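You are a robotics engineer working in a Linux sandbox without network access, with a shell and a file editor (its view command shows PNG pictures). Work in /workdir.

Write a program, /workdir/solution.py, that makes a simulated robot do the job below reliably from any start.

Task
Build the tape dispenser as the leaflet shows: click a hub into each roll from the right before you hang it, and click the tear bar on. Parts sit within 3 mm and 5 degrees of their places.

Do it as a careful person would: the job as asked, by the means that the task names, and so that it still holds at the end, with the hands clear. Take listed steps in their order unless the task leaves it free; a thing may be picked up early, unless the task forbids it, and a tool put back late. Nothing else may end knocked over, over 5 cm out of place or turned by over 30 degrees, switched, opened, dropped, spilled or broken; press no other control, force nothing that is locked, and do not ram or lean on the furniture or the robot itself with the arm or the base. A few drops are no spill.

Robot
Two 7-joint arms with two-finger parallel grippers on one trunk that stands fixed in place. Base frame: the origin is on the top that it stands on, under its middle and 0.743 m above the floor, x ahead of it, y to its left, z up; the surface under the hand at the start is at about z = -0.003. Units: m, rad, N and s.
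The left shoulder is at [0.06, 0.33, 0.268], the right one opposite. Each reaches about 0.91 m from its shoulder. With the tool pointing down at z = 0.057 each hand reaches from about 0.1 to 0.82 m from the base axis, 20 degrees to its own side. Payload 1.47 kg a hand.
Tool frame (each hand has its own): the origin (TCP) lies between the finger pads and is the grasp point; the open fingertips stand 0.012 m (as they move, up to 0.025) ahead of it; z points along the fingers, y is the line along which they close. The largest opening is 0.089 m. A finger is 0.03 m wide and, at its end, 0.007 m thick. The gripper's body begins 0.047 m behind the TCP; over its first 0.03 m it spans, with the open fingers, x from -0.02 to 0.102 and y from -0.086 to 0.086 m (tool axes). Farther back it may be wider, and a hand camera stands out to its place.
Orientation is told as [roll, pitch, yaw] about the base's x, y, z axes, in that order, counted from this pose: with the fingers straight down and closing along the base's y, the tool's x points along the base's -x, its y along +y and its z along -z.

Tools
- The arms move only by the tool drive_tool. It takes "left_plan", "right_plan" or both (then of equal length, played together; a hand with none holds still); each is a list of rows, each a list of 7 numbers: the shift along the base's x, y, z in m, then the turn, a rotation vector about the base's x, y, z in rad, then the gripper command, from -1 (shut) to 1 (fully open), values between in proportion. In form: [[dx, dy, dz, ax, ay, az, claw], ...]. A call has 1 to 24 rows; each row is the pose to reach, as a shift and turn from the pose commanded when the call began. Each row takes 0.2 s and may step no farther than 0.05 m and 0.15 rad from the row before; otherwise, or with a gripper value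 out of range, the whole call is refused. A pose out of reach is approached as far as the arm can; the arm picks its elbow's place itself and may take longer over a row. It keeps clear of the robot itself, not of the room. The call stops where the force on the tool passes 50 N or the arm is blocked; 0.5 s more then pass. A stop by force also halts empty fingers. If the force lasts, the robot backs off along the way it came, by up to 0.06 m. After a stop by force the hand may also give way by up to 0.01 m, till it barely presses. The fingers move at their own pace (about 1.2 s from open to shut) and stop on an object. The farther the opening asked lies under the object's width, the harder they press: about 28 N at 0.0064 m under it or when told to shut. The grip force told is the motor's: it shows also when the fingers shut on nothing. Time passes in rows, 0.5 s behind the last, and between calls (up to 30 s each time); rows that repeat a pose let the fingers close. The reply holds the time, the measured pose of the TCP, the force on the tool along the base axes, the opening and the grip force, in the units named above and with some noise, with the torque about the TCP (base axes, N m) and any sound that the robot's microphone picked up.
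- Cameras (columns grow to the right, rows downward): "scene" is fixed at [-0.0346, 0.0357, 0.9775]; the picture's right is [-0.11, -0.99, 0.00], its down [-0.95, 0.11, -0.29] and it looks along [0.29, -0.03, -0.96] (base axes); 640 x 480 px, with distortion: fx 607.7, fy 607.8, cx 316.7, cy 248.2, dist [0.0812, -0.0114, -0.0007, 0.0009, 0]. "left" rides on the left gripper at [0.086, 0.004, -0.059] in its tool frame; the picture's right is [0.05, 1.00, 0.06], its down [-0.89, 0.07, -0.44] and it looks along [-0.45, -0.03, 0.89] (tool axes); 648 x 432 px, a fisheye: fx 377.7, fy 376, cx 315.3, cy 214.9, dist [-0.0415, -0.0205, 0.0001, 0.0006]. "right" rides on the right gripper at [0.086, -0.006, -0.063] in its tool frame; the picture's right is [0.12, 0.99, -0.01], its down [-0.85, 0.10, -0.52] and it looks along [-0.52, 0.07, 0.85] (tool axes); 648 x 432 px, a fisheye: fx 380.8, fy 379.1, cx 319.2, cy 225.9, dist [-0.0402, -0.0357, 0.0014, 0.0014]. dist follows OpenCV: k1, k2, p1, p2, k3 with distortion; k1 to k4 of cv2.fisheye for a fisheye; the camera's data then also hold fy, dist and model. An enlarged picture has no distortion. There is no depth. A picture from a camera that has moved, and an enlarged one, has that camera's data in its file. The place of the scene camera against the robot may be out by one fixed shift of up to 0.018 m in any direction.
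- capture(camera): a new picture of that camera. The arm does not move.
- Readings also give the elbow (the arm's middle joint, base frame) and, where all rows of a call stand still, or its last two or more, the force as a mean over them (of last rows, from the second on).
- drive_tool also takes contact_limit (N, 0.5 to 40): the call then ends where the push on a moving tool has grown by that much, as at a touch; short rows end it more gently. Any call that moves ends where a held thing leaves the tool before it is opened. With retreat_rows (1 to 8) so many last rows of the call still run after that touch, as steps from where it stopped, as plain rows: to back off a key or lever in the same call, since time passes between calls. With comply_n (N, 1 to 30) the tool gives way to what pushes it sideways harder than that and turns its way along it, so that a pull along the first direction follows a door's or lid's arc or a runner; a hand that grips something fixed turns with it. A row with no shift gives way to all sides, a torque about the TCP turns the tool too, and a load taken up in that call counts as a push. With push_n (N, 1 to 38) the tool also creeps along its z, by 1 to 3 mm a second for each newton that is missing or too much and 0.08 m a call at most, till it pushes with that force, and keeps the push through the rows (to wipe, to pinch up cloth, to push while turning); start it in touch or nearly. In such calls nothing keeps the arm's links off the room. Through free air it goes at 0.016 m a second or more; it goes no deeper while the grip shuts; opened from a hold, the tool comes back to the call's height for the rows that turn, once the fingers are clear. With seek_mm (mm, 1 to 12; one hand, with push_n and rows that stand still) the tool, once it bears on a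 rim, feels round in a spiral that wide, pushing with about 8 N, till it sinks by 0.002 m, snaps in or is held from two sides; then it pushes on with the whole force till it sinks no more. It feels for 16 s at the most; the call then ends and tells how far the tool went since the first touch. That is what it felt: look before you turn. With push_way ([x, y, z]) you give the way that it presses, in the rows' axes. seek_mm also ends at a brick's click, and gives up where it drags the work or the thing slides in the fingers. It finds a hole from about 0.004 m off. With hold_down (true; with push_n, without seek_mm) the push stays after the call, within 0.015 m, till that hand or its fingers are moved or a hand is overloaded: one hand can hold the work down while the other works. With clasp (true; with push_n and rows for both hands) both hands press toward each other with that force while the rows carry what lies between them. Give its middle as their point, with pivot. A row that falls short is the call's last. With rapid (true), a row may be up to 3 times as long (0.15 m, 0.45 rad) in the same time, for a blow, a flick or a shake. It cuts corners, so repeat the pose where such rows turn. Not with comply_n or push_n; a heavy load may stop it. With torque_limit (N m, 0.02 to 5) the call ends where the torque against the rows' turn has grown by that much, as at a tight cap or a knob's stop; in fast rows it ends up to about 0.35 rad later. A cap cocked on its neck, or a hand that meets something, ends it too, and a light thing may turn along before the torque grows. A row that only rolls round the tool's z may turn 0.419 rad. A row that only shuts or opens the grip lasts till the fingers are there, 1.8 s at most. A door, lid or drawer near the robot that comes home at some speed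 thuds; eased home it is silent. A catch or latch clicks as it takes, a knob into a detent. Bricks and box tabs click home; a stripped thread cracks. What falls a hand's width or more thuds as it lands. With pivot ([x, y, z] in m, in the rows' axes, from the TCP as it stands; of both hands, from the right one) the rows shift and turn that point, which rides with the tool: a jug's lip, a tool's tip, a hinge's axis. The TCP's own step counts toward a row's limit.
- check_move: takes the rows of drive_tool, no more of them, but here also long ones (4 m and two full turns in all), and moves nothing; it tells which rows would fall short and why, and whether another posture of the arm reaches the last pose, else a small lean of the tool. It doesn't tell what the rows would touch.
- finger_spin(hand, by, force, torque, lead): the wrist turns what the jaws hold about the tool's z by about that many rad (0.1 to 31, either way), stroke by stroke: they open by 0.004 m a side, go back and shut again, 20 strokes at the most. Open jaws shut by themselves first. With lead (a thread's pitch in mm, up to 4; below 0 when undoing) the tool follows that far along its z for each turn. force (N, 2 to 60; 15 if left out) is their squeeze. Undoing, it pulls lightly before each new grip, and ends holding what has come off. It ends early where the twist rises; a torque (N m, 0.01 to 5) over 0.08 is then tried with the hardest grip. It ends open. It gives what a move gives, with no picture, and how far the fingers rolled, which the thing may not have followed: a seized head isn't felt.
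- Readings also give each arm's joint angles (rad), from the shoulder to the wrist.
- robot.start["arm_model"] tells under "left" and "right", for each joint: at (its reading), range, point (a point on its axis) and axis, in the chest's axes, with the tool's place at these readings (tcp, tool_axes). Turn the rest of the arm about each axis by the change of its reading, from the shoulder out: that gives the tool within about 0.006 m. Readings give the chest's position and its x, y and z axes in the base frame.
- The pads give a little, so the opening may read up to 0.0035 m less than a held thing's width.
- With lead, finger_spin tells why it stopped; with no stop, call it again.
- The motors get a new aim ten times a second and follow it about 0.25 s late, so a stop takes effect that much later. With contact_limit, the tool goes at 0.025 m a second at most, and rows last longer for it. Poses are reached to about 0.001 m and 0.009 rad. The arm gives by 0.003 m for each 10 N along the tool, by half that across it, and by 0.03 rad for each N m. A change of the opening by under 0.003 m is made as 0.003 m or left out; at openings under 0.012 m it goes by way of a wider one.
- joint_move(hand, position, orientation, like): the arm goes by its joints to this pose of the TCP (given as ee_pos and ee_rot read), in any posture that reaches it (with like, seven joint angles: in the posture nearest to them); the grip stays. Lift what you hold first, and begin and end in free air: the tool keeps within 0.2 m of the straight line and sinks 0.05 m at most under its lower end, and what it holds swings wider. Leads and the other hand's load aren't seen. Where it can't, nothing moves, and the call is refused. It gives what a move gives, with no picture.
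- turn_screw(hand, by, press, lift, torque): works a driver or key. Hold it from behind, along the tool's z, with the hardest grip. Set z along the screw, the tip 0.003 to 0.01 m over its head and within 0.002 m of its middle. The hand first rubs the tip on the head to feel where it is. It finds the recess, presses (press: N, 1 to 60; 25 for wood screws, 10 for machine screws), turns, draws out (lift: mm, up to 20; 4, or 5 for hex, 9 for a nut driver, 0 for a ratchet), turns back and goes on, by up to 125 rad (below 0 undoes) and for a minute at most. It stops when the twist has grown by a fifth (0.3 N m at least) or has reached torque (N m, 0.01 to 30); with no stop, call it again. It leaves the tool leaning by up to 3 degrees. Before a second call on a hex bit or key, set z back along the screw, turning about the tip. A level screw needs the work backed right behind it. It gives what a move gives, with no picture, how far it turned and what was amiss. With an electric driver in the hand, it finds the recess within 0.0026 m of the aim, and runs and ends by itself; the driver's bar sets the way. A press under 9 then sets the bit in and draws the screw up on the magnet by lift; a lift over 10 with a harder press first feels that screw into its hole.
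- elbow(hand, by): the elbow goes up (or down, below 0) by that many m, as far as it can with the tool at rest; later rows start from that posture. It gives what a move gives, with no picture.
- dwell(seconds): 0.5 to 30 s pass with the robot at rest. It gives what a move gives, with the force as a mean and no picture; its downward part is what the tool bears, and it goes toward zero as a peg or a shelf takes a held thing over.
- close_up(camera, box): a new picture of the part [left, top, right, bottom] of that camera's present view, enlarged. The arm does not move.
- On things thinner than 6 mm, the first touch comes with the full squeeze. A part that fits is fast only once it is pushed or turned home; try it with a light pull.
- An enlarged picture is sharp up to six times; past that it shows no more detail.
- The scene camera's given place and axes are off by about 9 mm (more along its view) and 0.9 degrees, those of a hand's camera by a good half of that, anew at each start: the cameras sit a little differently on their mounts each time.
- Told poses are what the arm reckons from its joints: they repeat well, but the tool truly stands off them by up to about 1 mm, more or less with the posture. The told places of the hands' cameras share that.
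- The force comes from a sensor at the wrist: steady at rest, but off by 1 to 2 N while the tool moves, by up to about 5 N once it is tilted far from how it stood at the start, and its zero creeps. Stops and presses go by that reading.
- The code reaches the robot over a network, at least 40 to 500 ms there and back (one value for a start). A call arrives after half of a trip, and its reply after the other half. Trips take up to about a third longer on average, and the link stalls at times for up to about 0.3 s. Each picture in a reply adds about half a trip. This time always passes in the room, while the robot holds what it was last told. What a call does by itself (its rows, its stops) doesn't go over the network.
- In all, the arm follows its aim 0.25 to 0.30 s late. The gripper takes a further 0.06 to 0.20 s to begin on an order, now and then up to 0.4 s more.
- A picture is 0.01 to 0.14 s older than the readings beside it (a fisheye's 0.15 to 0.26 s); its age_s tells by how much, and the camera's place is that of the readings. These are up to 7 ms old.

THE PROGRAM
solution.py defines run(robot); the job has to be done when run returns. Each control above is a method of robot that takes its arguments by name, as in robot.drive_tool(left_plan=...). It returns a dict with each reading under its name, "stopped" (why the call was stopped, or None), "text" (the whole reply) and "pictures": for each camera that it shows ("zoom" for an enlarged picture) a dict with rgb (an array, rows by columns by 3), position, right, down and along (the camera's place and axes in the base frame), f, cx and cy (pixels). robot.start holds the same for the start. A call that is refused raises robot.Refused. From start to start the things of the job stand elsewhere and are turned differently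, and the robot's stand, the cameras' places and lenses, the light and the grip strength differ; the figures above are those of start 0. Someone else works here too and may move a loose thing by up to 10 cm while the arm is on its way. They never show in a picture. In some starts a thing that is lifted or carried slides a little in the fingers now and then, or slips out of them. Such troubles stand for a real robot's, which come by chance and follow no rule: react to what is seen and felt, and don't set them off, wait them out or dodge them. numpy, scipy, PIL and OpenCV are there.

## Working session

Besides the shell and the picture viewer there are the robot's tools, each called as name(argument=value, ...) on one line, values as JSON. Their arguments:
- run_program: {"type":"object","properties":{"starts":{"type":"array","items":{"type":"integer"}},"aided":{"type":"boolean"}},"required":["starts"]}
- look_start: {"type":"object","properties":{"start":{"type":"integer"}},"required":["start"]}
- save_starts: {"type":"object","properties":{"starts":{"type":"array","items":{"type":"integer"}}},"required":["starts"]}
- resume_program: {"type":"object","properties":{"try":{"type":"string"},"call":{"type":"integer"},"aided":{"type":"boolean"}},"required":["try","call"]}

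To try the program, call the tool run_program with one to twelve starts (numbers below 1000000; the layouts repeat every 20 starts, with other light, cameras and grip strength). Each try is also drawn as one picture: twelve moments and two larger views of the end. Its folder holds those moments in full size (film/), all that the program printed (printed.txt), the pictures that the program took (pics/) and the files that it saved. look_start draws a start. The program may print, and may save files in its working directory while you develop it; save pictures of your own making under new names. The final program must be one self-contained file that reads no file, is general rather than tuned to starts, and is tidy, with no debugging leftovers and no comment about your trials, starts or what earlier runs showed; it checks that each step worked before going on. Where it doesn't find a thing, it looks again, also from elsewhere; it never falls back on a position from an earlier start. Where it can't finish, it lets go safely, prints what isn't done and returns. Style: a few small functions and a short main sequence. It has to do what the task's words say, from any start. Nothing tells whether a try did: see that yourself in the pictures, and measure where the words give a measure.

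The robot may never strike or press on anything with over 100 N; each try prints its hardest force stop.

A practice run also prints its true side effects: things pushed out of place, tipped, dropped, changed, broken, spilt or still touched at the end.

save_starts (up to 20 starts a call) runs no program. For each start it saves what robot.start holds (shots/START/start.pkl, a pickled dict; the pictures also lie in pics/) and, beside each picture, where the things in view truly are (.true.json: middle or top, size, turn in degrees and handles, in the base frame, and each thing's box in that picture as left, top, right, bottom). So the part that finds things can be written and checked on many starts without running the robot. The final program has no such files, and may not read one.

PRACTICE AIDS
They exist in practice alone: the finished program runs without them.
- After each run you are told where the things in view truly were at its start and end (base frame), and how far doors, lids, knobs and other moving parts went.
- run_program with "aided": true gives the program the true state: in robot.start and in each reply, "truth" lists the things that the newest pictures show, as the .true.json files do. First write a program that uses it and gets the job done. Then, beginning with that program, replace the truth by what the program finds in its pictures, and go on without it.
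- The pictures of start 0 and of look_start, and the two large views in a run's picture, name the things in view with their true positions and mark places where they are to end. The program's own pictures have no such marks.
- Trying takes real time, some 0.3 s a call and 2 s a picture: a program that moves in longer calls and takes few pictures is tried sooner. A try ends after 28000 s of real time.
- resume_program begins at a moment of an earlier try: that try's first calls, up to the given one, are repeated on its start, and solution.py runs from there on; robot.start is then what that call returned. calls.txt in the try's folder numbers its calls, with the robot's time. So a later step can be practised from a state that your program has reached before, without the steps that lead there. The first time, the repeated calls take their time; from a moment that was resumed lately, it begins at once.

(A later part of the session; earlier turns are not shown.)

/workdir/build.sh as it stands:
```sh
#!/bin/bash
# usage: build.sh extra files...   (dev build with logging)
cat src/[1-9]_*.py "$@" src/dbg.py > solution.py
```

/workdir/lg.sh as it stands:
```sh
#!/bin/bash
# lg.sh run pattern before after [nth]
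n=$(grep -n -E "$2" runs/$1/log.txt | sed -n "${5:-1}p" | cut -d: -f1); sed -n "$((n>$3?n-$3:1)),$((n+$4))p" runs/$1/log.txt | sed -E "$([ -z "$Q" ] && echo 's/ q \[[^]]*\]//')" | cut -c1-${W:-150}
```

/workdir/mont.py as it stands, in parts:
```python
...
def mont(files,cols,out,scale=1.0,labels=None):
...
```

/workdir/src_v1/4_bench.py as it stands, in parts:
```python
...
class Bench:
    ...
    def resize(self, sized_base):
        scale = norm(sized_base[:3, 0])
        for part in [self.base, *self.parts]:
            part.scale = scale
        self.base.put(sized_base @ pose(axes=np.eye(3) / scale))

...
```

```bash
cd /workdir && cat src/3_hand.py src/6_handling.py
```

```text
# ---------------------------------------------------------------- moving

class Hand:
    def __init__(self, robot, name):
        self.robot, self.name = robot, name
        self.side = 1 if name == "left" else -1
        self.reply = robot.start
        self.aim, self.claw = self.pose, 1.0   # what it was last told
        self.mate = None                       # the other hand
        self.snapped = False                   # whether a click has been heard
        self.cramped = False                   # whether the arm has come to a joint's stop or to the trunk
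        self.bumps = 0
        model = robot.start["arm_model"][name]
        points = np.add([*model["point"], model["tcp"]], robot.start["chest position"])
        self.joints = list(zip(points, np.array(model["axis"]), model["at"]))
        self.first_pose = pose(points[-1], np.transpose(model["tool_axes"]))
        self.shoulder, elbow, wrist = points[[1, 3, 4]]
        self.bones = norm(elbow - self.shoulder), norm(wrist - elbow)
        self.crank = apply(inv(self.first_pose), wrist)
        self.lens = robot.start["pictures"][name]
        self.told_mount = self.mount = inv(self.pose) @ camera_pose(self.lens)
        self.balance = 1.0

    def read(self, reading):
        return np.array(self.reply[f"{self.name}_{reading}"])

    @property
    def pose(self):
        return pose(self.read("ee_pos"), Rotation.from_euler("xyz", self.read("ee_rot")).as_matrix() @ DOWN)

    @property
    def opening(self):
        return float(self.read("width"))

    def pose_at(self, angles):
        """The tool's pose at these joint angles."""
        motion = pose()
        for (point, axis, first), angle in zip(self.joints, angles):
            motion = motion @ pose(point, turn(axis * (angle - first))) @ pose(-point)
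        return motion @ self.first_pose

    def arm(self, tool):
        """Elbow, wrist and the last joint's angle at this pose, with the elbow at its highest."""
        (upper, fore), elbow = self.bones, self.shoulder + 0.3 * Z
        for _ in range(3):
            back = direction((elbow - tool[:3, 3]) @ tool[:3, :2])
            wrist = apply(tool, np.append(back * norm(self.crank[:2]), self.crank[2]))
            stretch, line = norm(wrist - self.shoulder), direction(wrist - self.shoulder)
            along = np.clip((stretch ** 2 + upper ** 2 - fore ** 2) / (2 * stretch), -upper, upper)
            elbow = self.shoulder + along * line + np.sqrt(upper ** 2 - along ** 2) * direction(Z - line[2] * line)
        return elbow, wrist, self.side * np.arctan2(-back[1], -back[0])

    def spine(self, tool):
        """Points inside the elbow, the forearm and the hand, down to the TCP."""
        elbow, wrist, _ = self.arm(tool)
        hinge = 0.065 * direction((wrist - self.shoulder)[[1, 0, 2]] * (1, -1, 0))
        return np.vstack([elbow + hinge, elbow - hinge, (2 * elbow + wrist) / 3, (elbow + 2 * wrist) / 3, wrist,
                          apply(tool, np.outer((-0.3, -0.2, -0.1, 0), Z))])

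    def strain(self, tool, opening=None):
        """A cost for poses that lean far, or come near the joints' stops, the shoulders or the trunk."""
        _, wrist, roll = self.arm(tool)
        points = apply(tool, gripper(round((opening or self.opening) / MM)).points[::5])
        gaps = cdist(points[:, :2], [self.shoulder[:2], self.mate.shoulder[:2], (0.01, 0)])
        wanted = np.where(points[:, 2:] < 0.18, (0.09, 0.09, 0.1), (0.1, 0.14, 0.02))
        return (1 + tool[2, 2] + overstep(abs(roll), 2.55, 0.2) + overstep((wanted - gaps).max(), 0, 0.01)
                + overstep(abs(norm(wrist - self.shoulder) - 0.385), 0.215, 0.018))

    def route(self, goals, step, angle):
        """Poses along straight legs through the goals, turning the way that the wrist allows."""
        def unwound(tool, about):
            lean, yaw = lean_and_yaw(tool)
            return np.r_[tool[:3, 3], lean, about + wrap(yaw - about)]

        start, poses = unwound(self.aim, self.side * (pi + self.read("joint angles")[6])), []
        for goal in goals:
            leg = unwound(goal, start[6]) - start
            if norm(leg[:2]) > 0.08 or norm(leg[3:]) > 0.3:
                leg = unwound(goal, self.side * (pi + self.arm(goal)[2])) - start
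            count = int(max(norm(leg[:3]) / step, (norm(leg[3:6]) + abs(leg[6])) / angle)) + 1
            for now in np.linspace(start, start + leg, count + 1)[1:]:
                poses.append(pose(now[:3], turn(now[3:6]) @ turn(Z * now[6]) @ DOWN))
            start = start + leg
        return poses

    def plan(self, poses):
        return {f"{self.name}_plan": [np.r_[(goal - self.aim)[:3, 3], rotvec(goal[:3, :3] @ self.aim[:3, :3].T),
                                            self.claw].tolist() for goal in poses]}

    def drive(self, poses, **options):
        """One call; False if it ended early. An arm that meets the room backs off the way it came."""
        self.reply = self.mate.reply = self.robot.drive_tool(**self.plan(poses), **options)
        self.snapped |= any(sound in str(self.reply.get("heard")) for sound in ("snap", "click"))
        self.cramped |= any(reason in self.reply["text"] for reason in ("at its end", "robot's body"))
        arrived = not self.reply["stopped"] and "out of reach" not in self.reply["text"]
        came, self.aim = [self.aim, *poses], poses[-1] if arrived else self.pose
        passed = np.argmin([norm(each - self.pose) for each in came])
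        if "outside" in str(self.reply["stopped"]) and passed and self.bumps < TRIES:
            self.bumps += 1
            self.move(*came[passed - 1::-1][:3])
        return arrived

    def move(self, *goals, step=0.04, **options):
        """Drives through the goals; False if something stopped the hand."""
        poses = self.route(goals, step, 0.135) + [goals[-1]]
        return all(self.drive(poses[first:first + 24], **options) for first in range(0, len(poses), 24))

    def go(self, *goals, **options):
        """A move through free air, which has to arrive."""
        if not self.move(*goals, **options):
            raise Setback(f"the {self.name} hand did not arrive: {self.reply['stopped'] or 'out of reach'}")
        if norm((self.pose - self.aim)[:3, 3]) > 0.003 and norm(self.read("ft_force")) < 4:
            self.aim = self.pose

    def sweep(self, goals):
        """A long move, with halts to lift the elbow, which would otherwise wander out sideways."""
        poses = self.route(goals, 0.04, 0.135) + [goals[-1]]
        for first in range(0, len(poses), 14):
            if not self.drive(poses[first:first + 14]):
                raise Setback(f"the {self.name} hand did not arrive: {self.reply['stopped'] or 'out of reach'}")
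            self.lift_elbow()

    def lift_elbow(self):
        for _ in range(3):
            if norm(self.read("elbow") - self.arm(self.pose)[0]) > 0.07:
                self.reply = self.robot.elbow(hand=self.name, by=0.3)

    def unwind(self):
        """Raises a cramped arm over the table's middle, turns its joints back there, and lowers it again."""
        now = np.clip(self.read("joint angles"), -2.95, 2.95)
        first = max(now[0], -1.9)
        stages = [now, (first, 0, 1 - first, 0.9, *now[4:]), (1, 0, 0, 0.9, 0, 1.4, 0), (0.5, -0.5, 0, 2.2, 0, 1.4, 0)]
        with suppress(self.robot.Refused):
            for angles in np.vstack([np.linspace(*leg, 5)[1:] for leg in zip(stages, stages[1:])]):
                tool = self.pose_at(angles)
                self.reply = self.mate.reply = self.robot.joint_move(
                    hand=self.name, position=tool[:3, 3].tolist(), like=angles.tolist(),
                    orientation=Rotation.from_matrix(tool[:3, :3] @ DOWN).as_euler("xyz").tolist())
                if self.reply["stopped"]:
                    break
        self.aim, self.cramped = self.pose, False

    def settle(self, goal):
        """Comes to the goal exactly, or to a touch. The arm ignores very small moves, so each try takes a run-up."""
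        for _ in range(4):
            free = self.move(goal @ pose(-0.003 * Z, turn(0.03 * Z)), goal, contact_limit=8)
            self.aim = self.pose
            miss = inv(goal) @ self.pose
            if not free or norm(miss[:3, 3]) < 0.6 * MM and norm(rotvec(miss[:3, :3])) < 0.007:
                break

    def relax(self):
        """Both hands stop pushing, where they are."""
        self.drive([self.pose] * 3, **self.mate.plan([self.mate.pose] * 3))
        self.mate.aim = self.mate.pose

    def jaws(self, opening):
        self.claw = float(np.clip(2 * opening / WIDE_OPEN - 1, -1, 1))
        self.drive([self.aim] * 3)

    def photo(self, target=None, radius=None):
        """An enlarged picture of all that the camera sees, or of a ball round the target."""
        height, width = self.lens["rgb"].shape[:2]
        middle, half = np.array([width, height]) / 2, 0.41 * width
        if target is not None:
            way = apply(inv(self.pose @ self.mount), target)
            angles = direction(way[:2]) * np.arctan2(norm(way[:2]), way[2])
            middle = np.clip(self.lens["f"] * angles + (self.lens["cx"], self.lens["cy"]), 20, 2 * middle - 20)
            half = min(half, self.lens["f"] * np.arctan(radius / norm(way)))
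        box = np.clip(np.r_[middle - half, middle + half], 0, [width, height] * 2).astype(int).tolist()
        return View(self.robot.close_up(camera=self.name, box=box)["pictures"]["zoom"], self)

    def portrait(self, part):
        return self.photo(part.pose[:3, 3], part.kind.shape.radius + 0.02)


# ---------------------------------------------------------------- handling

class Worker(Planner):
    """Keeps track of the parts, takes them up and sets them down."""

    def survey(self):
        """Calibrates the cameras, finds the things on the table and reads the leaflet."""
        views, shift = [], -0.015 * (len(self.tried) % 4) * X
        self.tried.append(pose(shift))
        for hand in sorted(self.hands, key=lambda hand: hand.side * hand.pose[1, 3]):
            hand.sweep([raised(hand.aim, excess(0.3, hand.aim[2, 3]))])
            for x, y, pitch in ((0.36, 0.04, 0.05), (0.31, 0.12, 0.4), (0.36, 0.26, 0.4)):
                hand.sweep([pose(shift + (x, hand.side * y, 0.3), turn(Y * pitch) @ turn(Z * hand.side * y) @ DOWN)])
                views.append(hand.photo())
            calibrate(hand, views[-3:])
        self.find_leaflet(views)
        self.measure_kit(views, self.find_base(views, np.arange(0, 2 * pi, 0.07), (0.96, 1.04), 0.03))
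        for hand in self.hands:
            self.travel(hand, self.vantage(hand, apply(self.room, np.array([-0.26, 0.27 * hand.side, 0]))))
            views.append(hand.photo())
        for kind in dict.fromkeys(part.kind for part in self.parts):
            self.find(kind, views, (0.31, 0), (0.29, 0.56))
        self.crowded = [part.pose[:2, 3] for part in self.known(self.leaflet)]
        return self.read_leaflet(views)

    def look_round(self, place):
        """Pictures of a place on the table from two sides."""
        def sameness(tool):
            return 20 * excess(0.12, norm(((tool - hand.aim) @ hand.mount)[:3, 3]))

        hand, views = self.left if (inv(self.room) @ pose(place))[1, 3] > 0 else self.right, []
        if self.carried_by(hand):
            hand = hand.mate
        for _ in range(2):
            self.travel(hand, self.vantage(hand, place, sameness))
            views.append(hand.photo())
        return views

    def seek(self, kind):
        """The parts of a kind that are not built in. Looks for missing ones, ever farther afield."""
        places = [part.last_place * (1, 1, 0) for part in self.spare(kind)
                  if part.pose is None and part.last_place is not None]
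        places += list(apply(self.room, grid((-0.26, -0.42, -0.12), (0.27, -0.27, 0), [0])))
        for place in places:
            if all(part.pose is not None for part in self.spare(kind)):
                break
            views = self.look_round(place)
            for part in self.known(self.base, self.leaflet):
                near = norm(part.pose[:2, 3] - place[:2]) < 0.15
                if near and part.carrier is None and not self.scrutinise(part, views):
                    part.lose()
            for each in dict.fromkeys([kind] + [part.kind for part in self.parts]):
                self.find(each, views, place, (0.22, 0.22))
        parts = [part for part in self.spare(kind) if part.pose is not None]
        if not parts:
            raise Setback(f"no {kind.name} is to be found")
        return [part for part in parts if part.carrier is not None] or list(filter(self.on_base, parts)) or parts

    def seek_base(self):
        """Finds the base after it has been moved; gives the pictures taken of it."""
        self.withdraw()
        views, was = self.look_round(self.base.pose[:3, 3]), self.base.pose
        self.base.update(self.find_base(views, np.arctan2(was[1, 0], was[0, 0]) + span(0.8, 0.07), [self.base.scale]))
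        return views + [views[-1].hand.portrait(self.base)]

    def check_hold(self, part, views):
        """Sees how a part sits in the fingers now, for it may have slid or dropped out."""
        tool, views = part.carrier.pose, sorted(views, key=lambda view: view.hand is part.carrier)
        turns = [(tool @ pose(axes=turn(Y * angle)) @ part.sized(part.local))[:3, :3] for angle in span(0.8, 0.04)]
        spots = apply(tool, part.local[:3, 3] + grid(span(0.022, 0.002), [0], span(0.022, 0.002)))
        slid = [rigid(trial) for _, trial in search(views, part.kind, turns, spots, 0.002, 3)]
        cocked = [pose(part.pose[:3, 3], turn(0.35 * side * tool[:3, 0]) @ part.pose[:3, :3]) for side in SIDES]
        same, other = (self.best_fit(part, [self.guess(part, trial) for trial in trials], views)
                       for trials in ([part.pose], [*slid, *cocked, raised(part.pose, -0.006)]))
        score, place = other if other[0] > same[0] + 0.1 else same
        note("hold", part.name, same[0], other[0], (inv(tool) @ place - part.local)[:3, 3] * 1000, rotvec(rigid(inv(tool) @ place)[:3, :3] @ part.local[:3, :3].T), (inv(tool) @ place)[:3, 3] * 1000)
        if part.carrier.opening < 0.003 or score < FOUND * (0.35 if part.kind is HUB else 0.7):
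            part.grip = None
            raise Setback(f"the {part.name} is not in the hand as it should be")
        part.update(place)

    def sight(self, part, views):
        """Brings the pose of a part up to date, or finds that it has been moved."""
        if part.carrier in self.hands:
            self.check_hold(part, views)
        elif not self.confirm(part, views):
            if part is self.base:
                self.seek_base()
            else:
                part.lose()
            raise Setback(f"the {part.name} is not where it was")

    def obstacle(self, part, fingers):
        """Another part that touches these points round a part, and that can be taken away."""
        movable = [other for other in self.known(self.base, self.leaflet, part) if other.carrier is None
                   or other.carrier is self.base and (other.kind.round or other.kind is part.kind)]
        return min((other for other in movable if other.distance(fingers) < 2 * MM),
                   key=lambda other: other.distance(fingers), default=None)

    def grasp(self, hand, part, grip):
        """Brings the open fingers down round a part, from just clear of it, and closes them."""
        hold = grip.tool(part.scale)
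        hand.settle(part.pose @ part.standoff(grip, 0.004))
        hand.move(part.pose @ hold, step=0.004, contact_limit=6)
        if norm((hand.pose - part.pose @ hold)[:3, 3]) > 0.004:
            hand.move(part.pose @ part.standoff(grip, 0.012), step=0.01)
            part.miss()
            if part.carrier is None and part.misses in range(2, TRIES, 3):
                part.blocker = self.obstacle(part, apply(part.pose @ hold, gripper(round(hand.opening / MM)).points))
            raise Setback(f"something is in the way of the {part.name}")
        hand.jaws(0)
        if abs(hand.opening + MM - grip.width * self.unit) > 0.004:
            hand.jaws(max(grip.opening(part.scale), hand.opening + 0.006))
            part.miss()
            raise Setback(f"the {part.name} is not between the fingers")
        local = inv(hand.pose) @ part.pose
        squared = turn(swing(local[:3, :3] @ grip.closing, Y)) @ local[:3, :3]
        part.put(hand.pose @ pose(local[:3, 3] * (1, 0, 1), squared), hand)
        part.grip = grip

    def pick(self, options):
        """Takes up a part in the best of these ways, looking at it twice on the way down."""
        hand, tool, part, grip = self.choose(options)
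        part.put(tool @ inv(grip.tool(part.scale)))
        for other in self.carried_by(hand):
            self.put_back(other)
        hand.jaws(grip.opening(part.scale))
        above = self.aloft(hand, part.pose @ part.standoff(grip, 0.012))
        _, aside = best_of((self.unease(hand, above @ pose(0.06 * way)) + cost, pose(0.06 * way))
                           for cost, way in ((0, Y), (0, -Y), (0.3, X), (0.6, 0 * X)))
        self.travel(hand, above @ aside, then=[tool])
        views = [hand.portrait(part)]
        self.sight(part, views)
        hand.go(above)
        hand.go(part.pose @ part.standoff(grip, 0.012), contact_limit=12)
        self.sight(part, views + [hand.portrait(part)])
        self.grasp(hand, part, grip)
        part.source = None if self.on_base(part) else hand.pose
        self.crowded.append(part.pose[:2, 3])
        hand.go(raised(hand.aim, 0.025), step=0.01)
        return part

    def hand_over(self, part, seat):
        giver, taker = part.carrier, part.carrier.mate
        for other in self.carried_by(taker):
            self.put_back(other)
        _, grip = best_of(self.passings(taker, part, part.grip, inv(part.local), seat))
        taker.jaws(grip.opening(part.scale))
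        self.meet(part, part.standoff(grip, 0.025))
        views = [giver.portrait(part), taker.portrait(part)]
        self.sight(part, views)
        self.compare([part], views)
        self.grasp(taker, part, grip)
        part.source = None
        giver.jaws(giver.opening + 0.008)
        self.withdraw()

    def take(self, kind, hands, seat=None):
        """Gets a part of this kind into one of these hands, in a grip that is fit for setting it in."""
        parts = self.seek(kind)
        part = parts[0]
        if part.carrier is None:
            part = self.pick([option for each in product(hands, parts) for option in self.takings(*each, seat)])
        while part.grip.then:
            self.hand_over(part, seat)
        return part

    def put_back(self, part):
        """Sets a part down gently, if possible where it was taken from."""
        hand, low = part.carrier, self.free_spot(part) if part.source is None else part.source
        self.travel(hand, self.aloft(hand, low), then=[low])
        hand.move(raised(low, -0.02), step=0.004, contact_limit=5)
        self.crowded.append(low[:2, 3])
        if hand.pose[2, 3] > low[2, 3] + 0.05 and hand.opening > 0.003:
            part.source = None
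            raise Setback(f"there is no room to set the {part.name} down")
        hand.jaws(hand.opening + 0.01)
        part.lose()
        self.withdraw()

    def lay_aside(self, part):
        """Takes a part to a free place on the table."""
        if part.pose is None and part not in self.seek(part.kind):
            return
        if part.carrier not in self.hands:
            part.put(part.pose)
            self.pick([option for hand in self.hands for option in self.takings(hand, part)])
        part.source = None
        self.put_back(part)

    def recover(self, afresh=False):
        """Notes what has been dropped, and sets down what is held amiss. Afresh, forgets where the loose parts lie."""
        for hand in self.hands:
            for part in self.carried_by(hand):
                hand.jaws(0)
                if hand.opening < 0.003:
                    part.lose()
                    hand.jaws(WIDE_OPEN)
        self.withdraw()
        for hand in self.hands:
            if hand.cramped:
                hand.unwind()
        for part in self.parts:
            if part.carrier in self.hands and part.grip is None:
                self.put_back(part)
            elif afresh and part.carrier is None and part.pose is not None:
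                part.lose()
```

```bash
cd /workdir && cat runs/047_start407/printed.txt | cut -c1-250; wc -l runs/047_start407/calls.txt; grep -n -i -E "left the tool|thud" runs/047_start407/calls.txt | cut -c1-300; head -5 runs/047_start407/calls.txt | cut -c1-300
```

```text
Setback: the yellow roll is not in the hand as it should be.
Setback: no hand gets there.
Setback: no hand gets there.
Setback: no hand gets there.
Setback: no yellow roll is to be found.
Setback: no hand gets there.
Setback: no hand gets there.
Setback: no hand gets there.
Setback: no hub is to be found.
Setback: no hub is to be found.
Setback: the hub is not where it was.
Setback: no hand gets there.
Not done: hub of the yellow roll, yellow roll
1009 runs/047_start407/calls.txt
1 1.2 s drive_tool
2 3.1 s drive_tool
3 3.5 s close_up
4 5.6 s drive_tool
5 6.0 s close_up
```

```bash
cd /workdir && W=220 ./lg.sh 048_start407 "SHORT hub" 22 75 2
```

```text
fits yellow roll [0.498 0.833 0.174 0.653 0.657 0.629]
hold yellow roll 0.67 0.833 [6.52 -0.395 2.33] [-0.026 0.005 0.001] [8.34 -0.395 5.06]
fits hub [0.842]
fits hub [0.509 0.385 0.323 0.854 0.851 0.597]
hold hub 0.842 0.854 [0.012 -0.527 0.01] [-0.026 0 0.007] [-22.3 -0.527 13.2]
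compare [[0.833 0.769] [332 148] [0.4 -1.8 0.5 24.9 -1.6 10.1]] [[0.243 0.83] [32 221] [-0.1 0.5 -0.1 -24.1 0.3 -10]]
off [-12.4 1.34 -5.51] [-0.003 0.004 -0.005]
  #375 r 864 [378.6 -84.5 216.7] [-1.29 0.422 -3.14] F [0.1, 0.5, -0.1] w 44.5 
  #376 r 865.8 [367.6 -84 211.9] [-1.29 0.423 -3.14] F [0.1, 0.6, -0.1] w 44.5 {'contact_limit': 8}
  view 94 left
  view 95 right
fits yellow roll [0.836]
fits yellow roll [0.85 0.508 0.743 0.862 0.845 0.607]
hold yellow roll 0.836 0.862 [0.392 0.407 -1.45] [-0.025 -0.002 -0.008] [8.17 -0.809 5.3]
fits hub [0.809]
fits hub [0.292 0.164 0.501 0.797 0.807 0.593]
hold hub 0.809 0.807 [-0.109 0.318 -0.927] [-0.032 -0.001 0] [-22.5 -0.264 12.8]
compare [[0.836 0.467] [332 111] [-0.1 -0.5 0.5 23.3 3.3 12.5]] [[0 0.809] [0 227] [0 0.1 -0.1 -29.6 0.2 -13]]
off [-0.076 -0.561 2.21] [0.003 -0.005 0.014]
  #379 r 870.6 [358.5 -80.9 207.7] [-1.29 0.41 -3.13] F [0.0, 0.6, -0.1] w 44.5 {'contact_limit': 8}
  #380 r 872.1 [358.8 -82 208] [-1.3 0.41 -3.14] F [0.1, 0.6, -0.1] w 44.5 {'contact_limit': 8}
  #381 r 877 [327.5 -83.1 194.6] [-1.3 0.41 3.14] F [5.1, -1.7, -0.8] w 44.5 {'contact_limit': 8}
SHORT hub [2.82 0.342 -1.88]
  #382 r 879 [327.5 -83.6 193.5] [-1.3 0.406 -3.14] F [8.3, -1.4, -5.6] w 53.6 
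  #383 r 880.9 [340 -84.3 200] [-1.3 0.408 -3.14] F [0.0, 0.4, 0.0] w 55.1 
  #384 r 883 [339.8 -84.3 199.7] [-1.3 0.408 -3.14] F [0.0, 0.3, 0.0] w 16.1 
P 0 47.9
  #385 r 884.4 [337.3 -84 198.3] [-1.3 0.408 -3.14] F [0.1, 0.5, 0.1] w 16.1 
P 0.131 45.1
  #386 r 885.8 [333.8 -83.9 197] [-1.3 0.408 -3.14] F [0.1, 0.4, 0.2] w 16.1 
P 0.17 41.3
  #387 r 887.1 [331.1 -84 196.4] [-1.3 0.408 -3.14] F [0.0, 0.7, 0.1] w 16.1 
P 0.04 38.6
  #388 r 888.5 [328.7 -83.4 194.8] [-1.3 0.408 -3.14] F [0.1, 0.5, 0.1] w 16.1 
P 0.131 35.8
  #389 r 889.8 [326.8 -83.9 193.8] [-1.3 0.41 3.14] F [2.9, 0.4, 1.2] w 16.1 
P 3.14 35.4
  #390 r 891.1 [325.1 -84.5 193.1] [-1.3 0.412 3.14] F [4.6, 1.2, 1.8] w 16.1 
P 4.94 35.4
  #391 r 892.4 [323.9 -84.8 192.8] [-1.3 0.412 3.13] F [6.7, 0.9, 1.9] w 16.1 
P 6.91 35.6
  #392 r 893.7 [322.4 -84.7 192.3] [-1.3 0.414 3.13] F [8.8, 0.4, 2.5] w 16.1 
P 9.08 35.4
  #393 r 895.2 [320.9 -84.8 191.7] [-1.3 0.415 3.13] F [11.0, 1.2, 3.0] w 16.1 
P 11.3 35.2
  #394 r 896.5 [319.5 -85 191.1] [-1.3 0.417 3.12] F [12.7, 1.5, 4.2] w 16.1 
P 13.3 35.4
  #395 r 897.9 [317.6 -85.4 190.9] [-1.3 0.419 3.12] F [15.5, 1.7, 3.8] w 16.1 
P 15.8 35.3
  #396 r 899.2 [316 -85.6 190.4] [-1.3 0.419 3.12] F [17.8, 1.3, 3.9] w 16.1 
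P 17.9 35.2
  #397 r 900.6 [314.8 -85.9 189.5] [-1.3 0.42 3.11] F [19.7, 1.7, 4.8] w 16.1 
P 20 35.3
  #398 r 901.9 [313 -85.9 189.2] [-1.31 0.422 3.11] F [21.8, 1.3, 4.6] w 16.1 
P 21.9 35.2
  #399 r 903.2 [311.5 -86.5 188.4] [-1.31 0.424 3.11] F [23.9, 2.1, 5.4] w 16.1 
P 24.1 34.9
  #400 r 904.5 [310.3 -86.7 188.1] [-1.31 0.426 3.1] F [26.0, 1.6, 5.1] w 16.1 
P 25.9 35.3
  #401 r 905.9 [308.3 -86.2 187.2] [-1.31 0.424 3.1] F [28.5, 1.5, 4.7] w 16.1  heard: snap
P 28.1 34
CLICK True 28.1 26.7
  #402 l 907.4 [285.2 -65 174.2] [-1.28 -0.41 -0.037] F [-3.1, 1.9, 0.0] w 81.6 
  #403 l 908.9 [285.2 -65 174.2] [-1.29 -0.41 -0.037] F [-3.0, 1.9, 0.2] w 81.6 
  #404 l 910.4 [285.2 -65 174.1] [-1.28 -0.41 -0.037] F [-3.1, 1.9, 0.1] w 81.6 
  #405 l 912 [285.2 -65 174.2] [-1.28 -0.41 -0.037] F [-3.1, 2.0, 0.0] w 81.6 
  #406 r 915.2 [350.2 -83.7 202.8] [-1.29 0.406 -3.14] F [-0.1, 0.6, 0.2] w 16.1 
  #407 r 917.3 [342.4 -151.3 220.7] [-1.3 0.408 -3.14] F [-0.1, 0.8, 0.2] w 16.1 
  #408 l 919.3 [280.7 2.4 192.4] [-1.29 -0.412 -0.037] F [-0.6, 2.1, 0.7] w 81.6 
  #409 r 921.8 [342.5 -151.1 220.6] [-1.3 0.406 -3.14] F [0.0, 0.8, 0.2] w 88.9 
STEP yellow roll
chose 0.043 left [0.207 -0.015 0.072] [0.003 0.005 -0] 2.58
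chose 2.1 right [0.39 -0.22 0.215] [0.415 0.211 -0] 2.3
  #410 r 926.3 [375.5 -201.2 216.6] [-0.553 -0.408 2.74] F [-0.1, 0.8, 0.5] w 88.9 
  #411 elbow right [0.003 -0.385 0.555]
  #412 r 930 [388.6 -220.4 214.5] [-0.122 -0.445 2.33] F [-0.1, 1.0, 0.3] w 88.9 
  #413 l 933.8 [256.1 -3.9 189.6] [-0.033 -0.874 -1.46] F [-0.3, 1.6, 0.2] w 81.6 
  #414 l 937.7 [230.6 -10.1 182.9] [0.365 -0.152 -2.7] F [-0.3, 0.6, -0.2] w 81.6 
  #415 elbow left [-0.033 0.371 0.548]
  #416 l 942.8 [207.9 -15.4 176.7] [-0.011 -0.007 2.58] F [-0.1, 0.2, -0.6] w 81.6 
  view 96 right
  view 97 left
confirm base [0.71 0.638] [1238 1518] [0.531 0.58 -0.149 0.769 -1.8 -0.329]
confirm base [0.707 0.637] [1238 1518] [-4.46 0.58 -0.152 0.764 -1.83 -0.349]
confirm base [0.706 0.637] [1238 1518] [0.533 -4.42 -0.151 0.777 -1.8 -0.322]
confirm base [0.707 0.643] [1238 1517] [5.5 0.561 -0.074 0.74 -1.75 -0.496]
confirm base [0.673 0.616] [1181 1518] [0.45 5.53 -0.1 -0.831 -0.614 -0.076]
fits yellow roll [0.83]
fits yellow roll [0.83 0.283 0.826 0.82 0.83 0.453]
hold yellow roll 0.83 0.83 [-0.365 0.881 -0.512] [-0.026 -0.008 0.007] [7.74 -0.507 5.14]
compare [[0.415 0.426] [215 234] [-0 -0 0.1 0.1 -0.5 2.4]] [[0.835 0.812] [379 359] [0.3 -0.1 -0.2 -28.9 14.8 -1.3]]
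PRINT Setback: the yellow roll has slid in the fingers.
  #419 l 951.8 [207.9 -15.3 176.7] [-0.011 -0.007 2.58] F [-0.1, 0.0, -0.6] w 81.6 
STEP yellow roll
  #420 r 954.7 [388.6 -220.4 214.4] [-0.122 -0.445 2.33] F [-0.1, 0.8, 0.4] w 35.9 
chose 1.48 left [0.352 0.067 0.225] [-1.31 -0 0] -3.13
  #421 l 958.8 [326.2 51.3 216.7] [1.05 0.087 3.1] F [-0.5, 1.8, 0.4] w 81.6 
  #422 elbow left [0.004 0.406 0.55]
```

```bash
cd /workdir && cat resume.py; ls runs/047_start407 runs/047_start407/pics | head -150 | tr '\n' ' '; echo; sed -n '330,430p' runs/047_start407/calls.txt | tr '\n' ';'
```

```text
"""usage: resume.py run call skip [extra.py]  -> dev build that goes on from that call"""
import sys,pickle,base64,subprocess
run,call,skip=sys.argv[1],int(sys.argv[2]),int(sys.argv[3])
V=pickle.load(open(f'runs/{run}/views.pkl','rb')); log=open(f'runs/{run}/log.txt').read()
after=[v for v in V if v['call']>call]; v=after[0] if after and '--next' in sys.argv else [v for v in V if v['call']<=call][-1]
H={w['hand']:(w['told'],w['mount'],w['balance']) for w in V}
l=[x for x in log.splitlines() if x.startswith('leaflet ')][-1].split()
st=base64.b64encode(pickle.dumps((H,v['state'],v['room'],float(l[1])>float(l[2]),pickle.load(open(f'shots/{int(run.split("start")[1])%20}/start.pkl','rb'))['arm_model']))).decode()
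open('/tmp/res.py','w').write(f'''
import pickle, base64
RH, RSTATE, RROOM, RYEL, RARM = pickle.loads(base64.b64decode("{st}"))
_b0 = Builder.__init__
def _b1(b, robot):
    robot.start = dict(robot.start, pictures={{n: robot.capture(camera=n)["pictures"][n] for n in ("left", "right")}})
    _b0(b, robot); b.room = RROOM; P = []
    for h in b.hands: h.told_mount, h.mount, h.balance = RH[h.name]; h.claw = -1.0 if h.read("grasp_force") > 5 else min(1.0, 2 * h.opening / WIDE_OPEN - 1)
    K = [BASE, LEAFLET, PLATE, ROLLER, BAR, HUB, YELLOW, SILVER, *WITH_HUB.values()]
    for name, k, scale, po, carrier in RSTATE:
        p = Part(K[k]); p.scale = scale; P.append(p); p.put(po, {{None: None, "left": b.left, "right": b.right, "base": P[0]}}[carrier]); p.grip = (p.kind.grips or [None])[0]
    b.base, b.leaflet, *b.parts = P; b.crowded = [np.array(c) for c in {[s[3][:2,3].tolist() for s in [w for w in V if w['room'] is not None and sum(s[3] is not None for s in w['state'])>=12][0]['state'][2:]]}]
Builder.__init__ = _b1
Builder.survey = lambda b: (YELLOW, SILVER) if RYEL else (SILVER, YELLOW)
_att, _cnt = Builder.attempt, [0]
def _att1(b, *a):
    _cnt[0] += 1
    if not 1 < _cnt[0] <= {skip} + 1: return _att(b, *a)
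    b.todo.pop(0)
Builder.attempt = _att1
''')
subprocess.run(['./build.sh','/tmp/res.py',*[a for a in sys.argv[4:] if a[0]!='-']])
runs/047_start407: calls.txt film film.png pics printed.txt solution.py  runs/047_start407/pics: 000_left.json 000_left.png 000_right.json 000_right.png 000_scene.json 000_scene.png 003_zoom.json 003_zoom.png 006_zoom.json 006_zoom.png 008_zoom.json 008_zoom.png 013_zoom.json 013_zoom.png 016_zoom.json 016_zoom.png 018_zoom.json 018_zoom.png 021_zoom.json 021_zoom.png 024_zoom.json 024_zoom.png 026_zoom.json 026_zoom.png 027_zoom.json 027_zoom.png 029_zoom.json 029_zoom.png 030_zoom.json 030_zoom.png 031_zoom.json 031_zoom.png 033_zoom.json 033_zoom.png 035_zoom.json 035_zoom.png 036_zoom.json 036_zoom.png 038_zoom.json 038_zoom.png 040_zoom.json 040_zoom.png 048_zoom.json 048_zoom.png 052_zoom.json 052_zoom.png 066_zoom.json 066_zoom.png 067_zoom.json 067_zoom.png 071_zoom.json 071_zoom.png 072_zoom.json 072_zoom.png 079_zoom.json 079_zoom.png 080_zoom.json 080_zoom.png 084_zoom.json 084_zoom.png 087_zoom.json 087_zoom.png 095_zoom.json 095_zoom.png 096_zoom.json 096_zoom.png 1001_zoom.json 1001_zoom.png 1004_zoom.json 1004_zoom.png 1006_zoom.json 1006_zoom.png 1007_zoom.json 1007_zoom.png 1008_zoom.json 1008_zoom.png 1009_zoom.json 1009_zoom.png 100_zoom.json 100_zoom.png 1013_zoom.json 1013_zoom.png 1015_zoom.json 1015_zoom.png 1016_zoom.json 1016_zoom.png 1017_zoom.json 1017_zoom.png 1018_zoom.json 1018_zoom.png 101_zoom.json 101_zoom.png 1020_zoom.json 1020_zoom.png 1031_zoom.json 1031_zoom.png 1032_zoom.json 1032_zoom.png 1033_zoom.json 1033_zoom.png 1034_zoom.json 1034_zoom.png 1036_zoom.json 1036_zoom.png 1038_zoom.json 1038_zoom.png 1039_zoom.json 1039_zoom.png 1040_zoom.json 1040_zoom.png 1045_zoom.json 1045_zoom.png 1047_zoom.json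 1047_zoom.png 1048_zoom.json 1048_zoom.png 1049_zoom.json 1049_zoom.png 1050_zoom.json 1050_zoom.png 1052_zoom.json 1052_zoom.png 1054_zoom.json 1054_zoom.png 1055_zoom.json 1055_zoom.png 1056_zoom.json 1056_zoom.png 1057_zoom.json 1057_zoom.png 1059_zoom.json 1059_zoom.png 1061_zoom.json 1061_zoom.png 1062_zoom.json 1062_zoom.png 108_zoom.json 108_zoom.png 109_zoom.json 109_zoom.png 113_zoom.json 
330 761.2 s close_up;331 762.9 s drive_tool;332 767.3 s drive_tool;333 767.6 s close_up;334 769.5 s drive_tool;335 771.1 s drive_tool;336 772.6 s drive_tool;337 774.1 s drive_tool;338 777.1 s drive_tool;339 779.5 s drive_tool;340 781.3 s drive_tool;341 785.5 s drive_tool;342 786.8 s elbow;343 790.6 s drive_tool;344 792.9 s elbow;345 794.3 s elbow;346 796.1 s drive_tool;347 799.8 s drive_tool;348 803.2 s drive_tool;349 804.8 s drive_tool;350 806.8 s drive_tool;351 807.1 s close_up;352 807.7 s close_up;353 810.9 s drive_tool;354 812.4 s drive_tool;355 812.9 s close_up;356 813.4 s close_up;357 817.2 s drive_tool;358 822.0 s drive_tool;359 824.0 s drive_tool;360 825.7 s drive_tool;361 827.8 s drive_tool;362 829.1 s drive_tool;363 830.5 s drive_tool;364 831.8 s drive_tool;365 833.1 s drive_tool;366 834.4 s drive_tool;367 835.8 s drive_tool;368 837.1 s drive_tool;369 838.4 s drive_tool;370 839.8 s drive_tool;371 841.1 s drive_tool;372 842.4 s drive_tool;373 843.8 s drive_tool;374 845.4 s drive_tool;375 846.8 s drive_tool;376 848.7 s drive_tool;377 849.1 s close_up;378 851.1 s drive_tool;379 852.7 s drive_tool;380 855.5 s drive_tool;381 857.4 s drive_tool;382 859.4 s drive_tool;383 863.5 s drive_tool;384 867.2 s drive_tool;385 870.9 s drive_tool;386 874.7 s drive_tool;387 877.1 s drive_tool;388 882.9 s drive_tool;389 887.9 s drive_tool;390 889.5 s drive_tool;391 891.4 s drive_tool;392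 893.0 s drive_tool;393 897.5 s drive_tool;394 901.0 s drive_tool;395 903.8 s drive_tool;396 904.1 s close_up;397 906.8 s drive_tool;398 908.6 s elbow;399 910.0 s elbow;400 910.4 s close_up;401 916.9 s drive_tool;402 917.2 s close_up;403 920.1 s drive_tool;404 921.4 s elbow;405 922.8 s elbow;406 923.1 s close_up;407 926.9 s close_up;408 929.0 s close_up;409 931.3 s close_up;410 935.4 s drive_tool;411 937.0 s elbow;412 937.4 s close_up;413 940.7 s drive_tool;414 942.5 s elbow;415 943.8 s elbow;416 944.2 s close_up;417 951.9 s drive_tool;418 952.3 s close_up;419 955.2 s drive_tool;420 955.5 s close_up;421 957.4 s close_up;422 959.5 s close_up;423 961.4 s close_up;424 965.5 s close_up;425 968.0 s close_up;426 970.5 s close_up;427 976.8 s drive_tool;428 979.3 s drive_tool;429 980.8 s elbow;430 984.6 s drive_tool;
```

```bash
cd /workdir && ls runs/047_start407/pics | grep -E "^3[4-9][0-9]_.*png" | tr '\n' ' '; cat mont.py | head -30
```

```text
340_zoom.png 341_zoom.png 345_zoom.png 346_zoom.png 353_zoom.png 354_zoom.png 360_zoom.png 363_zoom.png 375_zoom.png 379_zoom.png 397_zoom.png 398_zoom.png import cv2,numpy as np,sys
def mont(files,cols,out,scale=1.0,labels=None):
    ims=[]
    for i,f in enumerate(files):
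        im=cv2.imread(f) if isinstance(f,str) else f.copy()
        if scale!=1: im=cv2.resize(im,None,fx=scale,fy=scale,interpolation=cv2.INTER_AREA if scale<1 else cv2.INTER_CUBIC)
        cv2.putText(im,str(labels[i] if labels else i),(5,18),0,0.6,(0,255,255),2)
        ims.append(im)
    h=max(i.shape[0] for i in ims);w=max(i.shape[1] for i in ims)
    rows=(len(ims)+cols-1)//cols
    M=np.zeros((rows*h,cols*w,3),np.uint8)
    for k,im in enumerate(ims):
        M[k//cols*h:k//cols*h+im.shape[0],k%cols*w:k%cols*w+im.shape[1]]=im
    cv2.imwrite(out,M)
if __name__=='__main__':
    mont(sys.argv[4:],int(sys.argv[2]),sys.argv[1],float(sys.argv[3]),[f.split('/')[-1][:-4] for f in sys.argv[4:]])
```

```bash
cd /workdir && ls runs/047_start407/pics/*.png | sed 's#.*/##' | sort -n | awk -F_ '$1>355 && $1<470' | tr '\n' ' '; grep -c close_up <(head -356 runs/047_start407/calls.txt); ls runs/047_start407/pics/*zoom.png | sed 's#.*/##' | sort -n | sed -n '84,96p'
```

```text
360_zoom.png 363_zoom.png 375_zoom.png 379_zoom.png 397_zoom.png 398_zoom.png 402_zoom.png 403_zoom.png 424_zoom.png 445_zoom.png 449_zoom.png 451_zoom.png 455_zoom.png 456_zoom.png 457_zoom.png 458_zoom.png 461_zoom.png 465_zoom.png 468_zoom.png 88
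379_zoom.png
397_zoom.png
398_zoom.png
402_zoom.png
403_zoom.png
424_zoom.png
445_zoom.png
449_zoom.png
451_zoom.png
455_zoom.png
456_zoom.png
457_zoom.png
458_zoom.png
```

```bash
cd /workdir && rm -f v/a.png && python3 - <<'E'
import cv2,mont
fs=[f'runs/047_start407/pics/{n}_zoom.png' for n in (397,398,402,403,424)]
ims=[cv2.resize(cv2.imread(f),(480,360)) for f in fs]
mont.mont(ims,3,'v/a.png',labels=[397,398,402,403,424])
E
```

```text
(no output)
```

View /workdir/v/a.png

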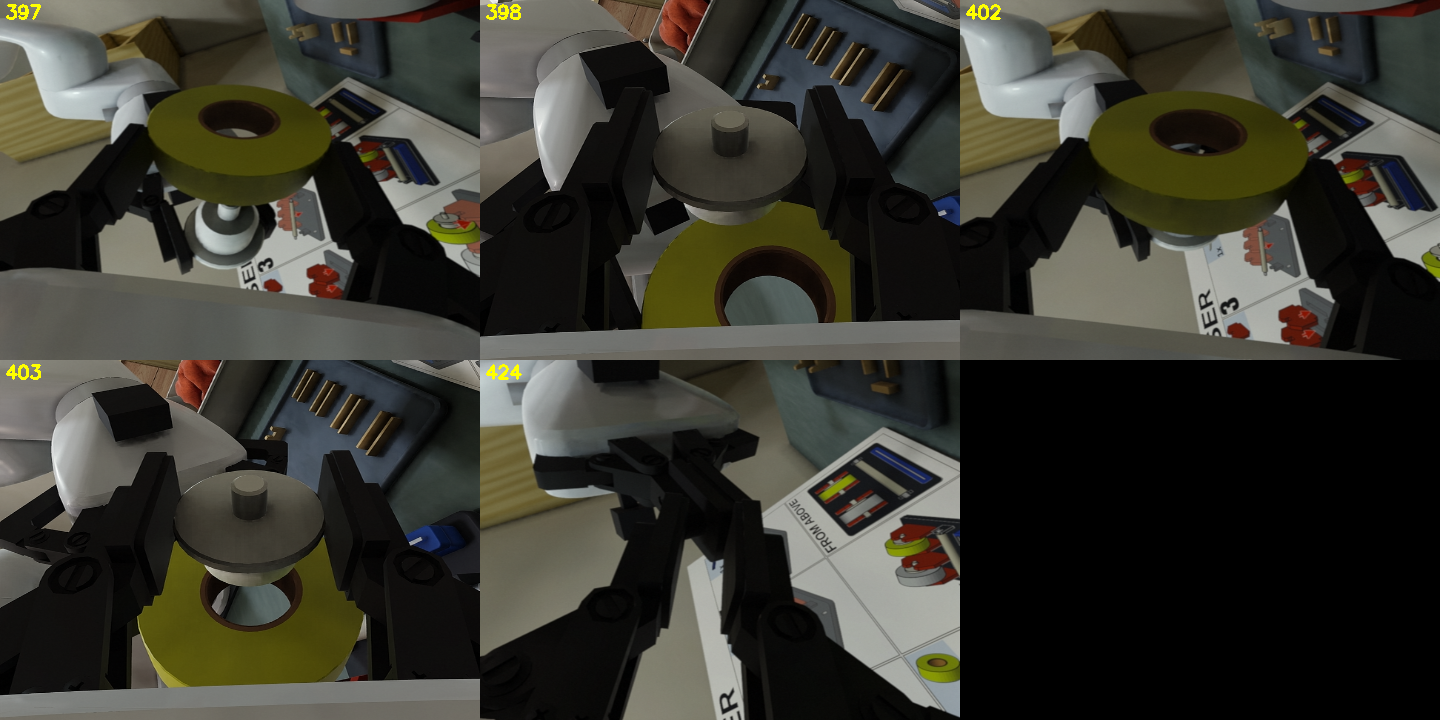

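```bash
cd /workdir && sed -n '215,390p' src/1_shapes.py
```

```text
    def spun(self, angle):
        closing, approach, tips = np.array([self.closing, self.approach, self.tips]) @ turn(X * angle)
        return replace(self, closing=closing, approach=approach, tips=tips)

    def tool(self, scale):
        place = np.array(self.tips) * MM * scale - self.approach * fingertip(self.width * MM * scale)
        return pose(place, np.c_[np.cross(self.closing, self.approach), self.closing, self.approach])

    def opening(self, scale):
        return min(WIDE_OPEN, (self.width * scale + 2 * self.gap) * MM)


def tilted(*grips, least=-0.75, most=0.75, rise=0):
    """The grips, each also with the hand leaning away from its camera's side, or toward it (below 0).
    With rise, the leaning fingers reach no deeper than upright ones."""
    return tuple(replace(grip, approach=turn(grip.closing * tilt) @ grip.approach,
                         tips=grip.tips - grip.approach * rise * abs(np.sin(tilt)),
                         cost=grip.cost + abs(tilt) + tilt ** 2)
                 for grip in grips for tilt in np.arange(least, most + 0.1, 0.25))


@dataclass(eq=False)
class Kind:
    """A sort of part. Its frame is that of the built dispenser: x right, y back, z up."""
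    name: str
    shape: Shape
    colour: str
    ups: tuple = (Z,)         # the axes that can point up while it lies about
    cradles: tuple = ()       # heights over the table at which its tray or its seat holds it level
    round: bool = False       # alike all round x
    reversible: bool = False  # alike after half a turn about z
    entry: float = 0          # how far it slides into its seat
    guided: float = 6.5       # how near its seat it has to come to be sure of it
    grips: tuple = ()
    trim: str = "any"         # the colour of its trim


FINGERTIPS = Kind("fingertips", Shape(
    [prism(outline, 1, side * inner, side * outer) for side in (1, -1)
     for outline, inner, outer in [(oblong(14.7, 21, 2.9, (0.7, -11.2)), 44.5, 47.3),
                                   (oblong(14.7, 26, 4.1, (0.7, -13.7)), 47.3, 52.4)]], 1), "black")
FINGER_ROOTS = Shape([prism(outline, 1, side * inner, side * 60) for side in (1, -1)
                      for outline, inner in [(oblong(16, 25, 0, (0, -26)), 51.5),
                                             (oblong(19, 12, 0, (0, -38)), 43)]], 10)

SLOTS = (-64.45, -22.15, 22.15, 64.45)
SLOT_Y, FORK_Y, PIN_Y, BASE_HEIGHT = 38.2, -32.2, -73.4, 18
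FORK = mirrored([(12, 0), (12, 30.3), (7.5, 30.3), (4.6, 25.5), (4.6, 18.2)], FORK_Y)
BASE = Kind("base", Shape(
    [prism(oblong(90, 90, 8), 2, -BASE_HEIGHT, 0)]
    + [prism(oblong(4.3, 30.35, 0, (x, SLOT_Y)), 2, 0, 0.01) for x in SLOTS]
    + [prism(FORK, 0, x - 2.9, x + 2.9) for x in (-74.4, 74.4)], 3,
    [lathe([(0, 2.9), (11.3, 2.9), (12.3, 1.9)], 2, (x, PIN_Y), 16) for x in (-60.3, 60.3)]), "dark")
LEAFLET = Kind("leaflet", Shape([prism(oblong(210, 147.3), 2, -2, 0)], 6), "grey")

PLATE_OUTLINE = mirrored([(28, -37.5), (30, -34.5), (30, -26.4), (40.1, -26.4), (40.1, 18.5),
                          (20.4, 37.5), (9, 37.5), (5.6, 31.9), (5.6, 18.2)])
PLATE_GRIPS = tilted(*[Grip(Y, -Z, (x, 0, -12), 80, cost=abs(x) / 20) for x in (0, 7, -7)],
                     Grip(X, -Z, (0, 0, 8), 8, cost=1.5))
PLATE = Kind(
    "side plate", Shape([prism(PLATE_OUTLINE, 0, -4, 4)]), "red", (Z, X), reversible=True, entry=11,
    grips=(*PLATE_GRIPS, *[Grip(Y, side * X, (side * 2.8, 0, -8), 80, then=PLATE_GRIPS) for side in SIDES]))
ROLLER = Kind(
    "guide roller", Shape([lathe([(-80.8, 4), (-69.3, 4), (-69.3, 8.07), (69.3, 8.07), (69.3, 4),
                                  (80.8, 4)], sides=24)], 2),
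    "grey", cradles=(14, 32), round=True, reversible=True, entry=12,
    grips=tilted(Grip(Y, -Z, (0, 0, -13), 16), Grip(Y, -Z, (0, 0, -6.5), 16, cost=0.5), rise=13))
BAR_TOP = 9.2
BAR_GRIPS = tilted(Grip(Y, -Z, (0, 0, -11), 18), rise=13)
BAR = Kind(
    "tear bar", Shape([prism(oblong(75.2, 8.8, 3.5), 2, -14.5, BAR_TOP)], 2,
                      [prism(oblong(68.2, 1.2), 2, BAR_TOP, 14.3)]),
    "blue", (Z, Y), reversible=True, entry=12, trim="grey",
    grips=BAR_GRIPS + tilted(*[Grip(Z, side * Y, (x, side * 7, 0), 29, cost=(44 - abs(x)) / 16, then=BAR_GRIPS)
                               for side, x in product(SIDES, (44, -44, 37, -37))], rise=13))

HUB_PROFILE = np.array([(-28.3, 5.05), (-14.1, 5.05), (-14.1, 13), (-10, 15.75), (10, 15.75),
                        (10, 21.4), (15.2, 21.4), (15.2, 5.05), (28.3, 5.05)])
HUB_FLANGE = 15.2
HUB_HOME = 2.5   # from a roll's middle to its hub's
HUB_GRIPS = (tilted(Grip(-Y, -Z, (22, 0, -10), 43), least=-0.5, most=0)
             + tilted(Grip(Y, -Z, (22, 0, -10), 43, cost=0.5), least=0, most=0.5))
BY_PIN = tuple(replace(grip, tips=(32, 0, -10), width=10, cost=grip.cost + 4) for grip in HUB_GRIPS)
HUB = Kind(
    "hub", Shape([lathe(HUB_PROFILE)], 1),
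    "grey", (turn(Y * 0.275) @ Z, turn(Y * -0.89) @ Z), (11,), round=True, entry=28,
    grips=(*HUB_GRIPS, *BY_PIN,
           *[Grip(side * Y, -Z, (-14, 0, -9), 31.5, then=HUB_GRIPS).spun(pi * 7 / 9) for side in SIDES]))

TAPE, CORE = (lathe([(-12.5, inner), (-12.5, outer), (12.5, outer), (12.5, inner), (-12.5, inner)], sides=40)
              for inner, outer in ((18.4, 40), (16.4, 18.1)))
BY_RIM = tuple(replace(grip, tips=12 * grip.approach + 2 * X) for grip in
               tilted(Grip(-Y, -Z, 0, 80), least=-0.25) + tilted(Grip(Y, -Z, 0, 80, cost=0.7)))
BY_FACES = tuple(Grip(side * X, -Z, (0, 0, 23.5), 25, cost=0.5).spun(pi * 5 / 6) for side in SIDES)
RELAY = tuple(replace(grip, then=BY_RIM) for grip in BY_FACES)


def roll_grips(by_faces):
    """A roll that lies flat is lifted along its axis, and taken over by its faces."""
    flat = [Grip(side * Y, face * X, (face * 8, 0, 0), 80, then=by_faces) for side, face in product(SIDES, SIDES)]
    return *BY_RIM, *by_faces, *[grip.spun(pi * 5 / 6) for grip in flat]


YELLOW, SILVER = (Kind(name, Shape([TAPE], 1.5, [CORE]), colour, (Z, X), round=True, entry=55, guided=12,
                       grips=roll_grips(RELAY))
                  for name, colour in (("yellow roll", "yellow"), ("silver roll", "grey")))
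WITH_HUB = {kind: replace(kind, shape=Shape([TAPE], 1.5, [CORE, lathe(HUB_PROFILE + (HUB_HOME, 0))]),
                          ups=(Z, turn(Y * 1.21) @ Z, turn(Y * -1.09) @ Z), cradles=(29,),
                          grips=roll_grips(BY_FACES + RELAY))
            for kind in (YELLOW, SILVER)}


class Part:
    def __init__(self, kind):
        self.kind, self.name, self.scale = kind, kind.name, 1.0
        self.carrier = None   # the hand that holds it, or the base once it is set in
        self.local = None     # its pose on its carrier or else in the room; None while unknown
        self.grip = None
        self.source = None    # the tool's pose when it was taken up
        self.last_place = None
        self.blocker = None   # the part that keeps the fingers off it
        self.misses = 0       # how often it could not be gripped or set in

    @property
    def pose(self):
        return self.local if self.carrier is None else self.carrier.pose @ self.local

    def put(self, place, carrier=None):
        self.carrier, self.local = carrier, place if carrier is None else inv(carrier.pose) @ place

    def update(self, place):
        """Takes over a refined pose; a round part keeps its turn about its own axis."""
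        place, axes = rigid(place), self.pose[:3, :3]
        if self.kind.round:
            place[:3, :3] = turn(swing(axes[:, 0], place[:3, 0])) @ axes
        self.put(place, self.carrier)

    def lose(self):
        self.last_place = self.pose[:3, 3]
        self.put(None)

    def miss(self):
        """Counts a failure. After every third one, the part is to be set down and gripped anew."""
        self.misses += 1
        if self.misses % 3 == 0:
            self.grip = None

    def distance(self, points):
        return self.kind.shape.distance(apply(inv(self.sized()), points))

    def sized(self, place=None):
        return (self.pose if place is None else place) @ pose(axes=np.eye(3) * self.scale)

    def skin(self):
        return apply(self.sized(), self.kind.shape.triangles)

    def standoff(self, grip, gap):
        """The tool's pose, in the part's frame, with the fingertips this far short of the part."""
        hold = grip.tool(self.scale)
        nearest = apply(self.sized(inv(hold)), self.kind.shape.corners)[:, 2].min()
        return hold @ pose(Z * (nearest - gap - fingertip(grip.opening(self.scale))))

    def turned_round(self):
        """Its pose after half a turn about the upright axis through the middle of its body."""
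        middle, up = pose(np.mean(self.kind.shape.boxes[0], 0)), np.eye(3)[abs(self.pose[2, :3]).argmax()]
        return self.pose @ middle @ pose(axes=turn(pi * up)) @ inv(middle)

    def alikes(self, place=None):
        """The poses in which the part looks just the same."""
        place = self.pose if place is None else place
        level = np.arctan2(-place[2, 1], place[2, 2])
        rolls = level + np.arange(36) * pi / 18 if self.kind.round else [0]
        return [place @ pose(axes=turn(X * roll) @ turn(Z * flip))
                for roll in rolls for flip in (0, pi)[:1 + self.kind.reversible]]
```

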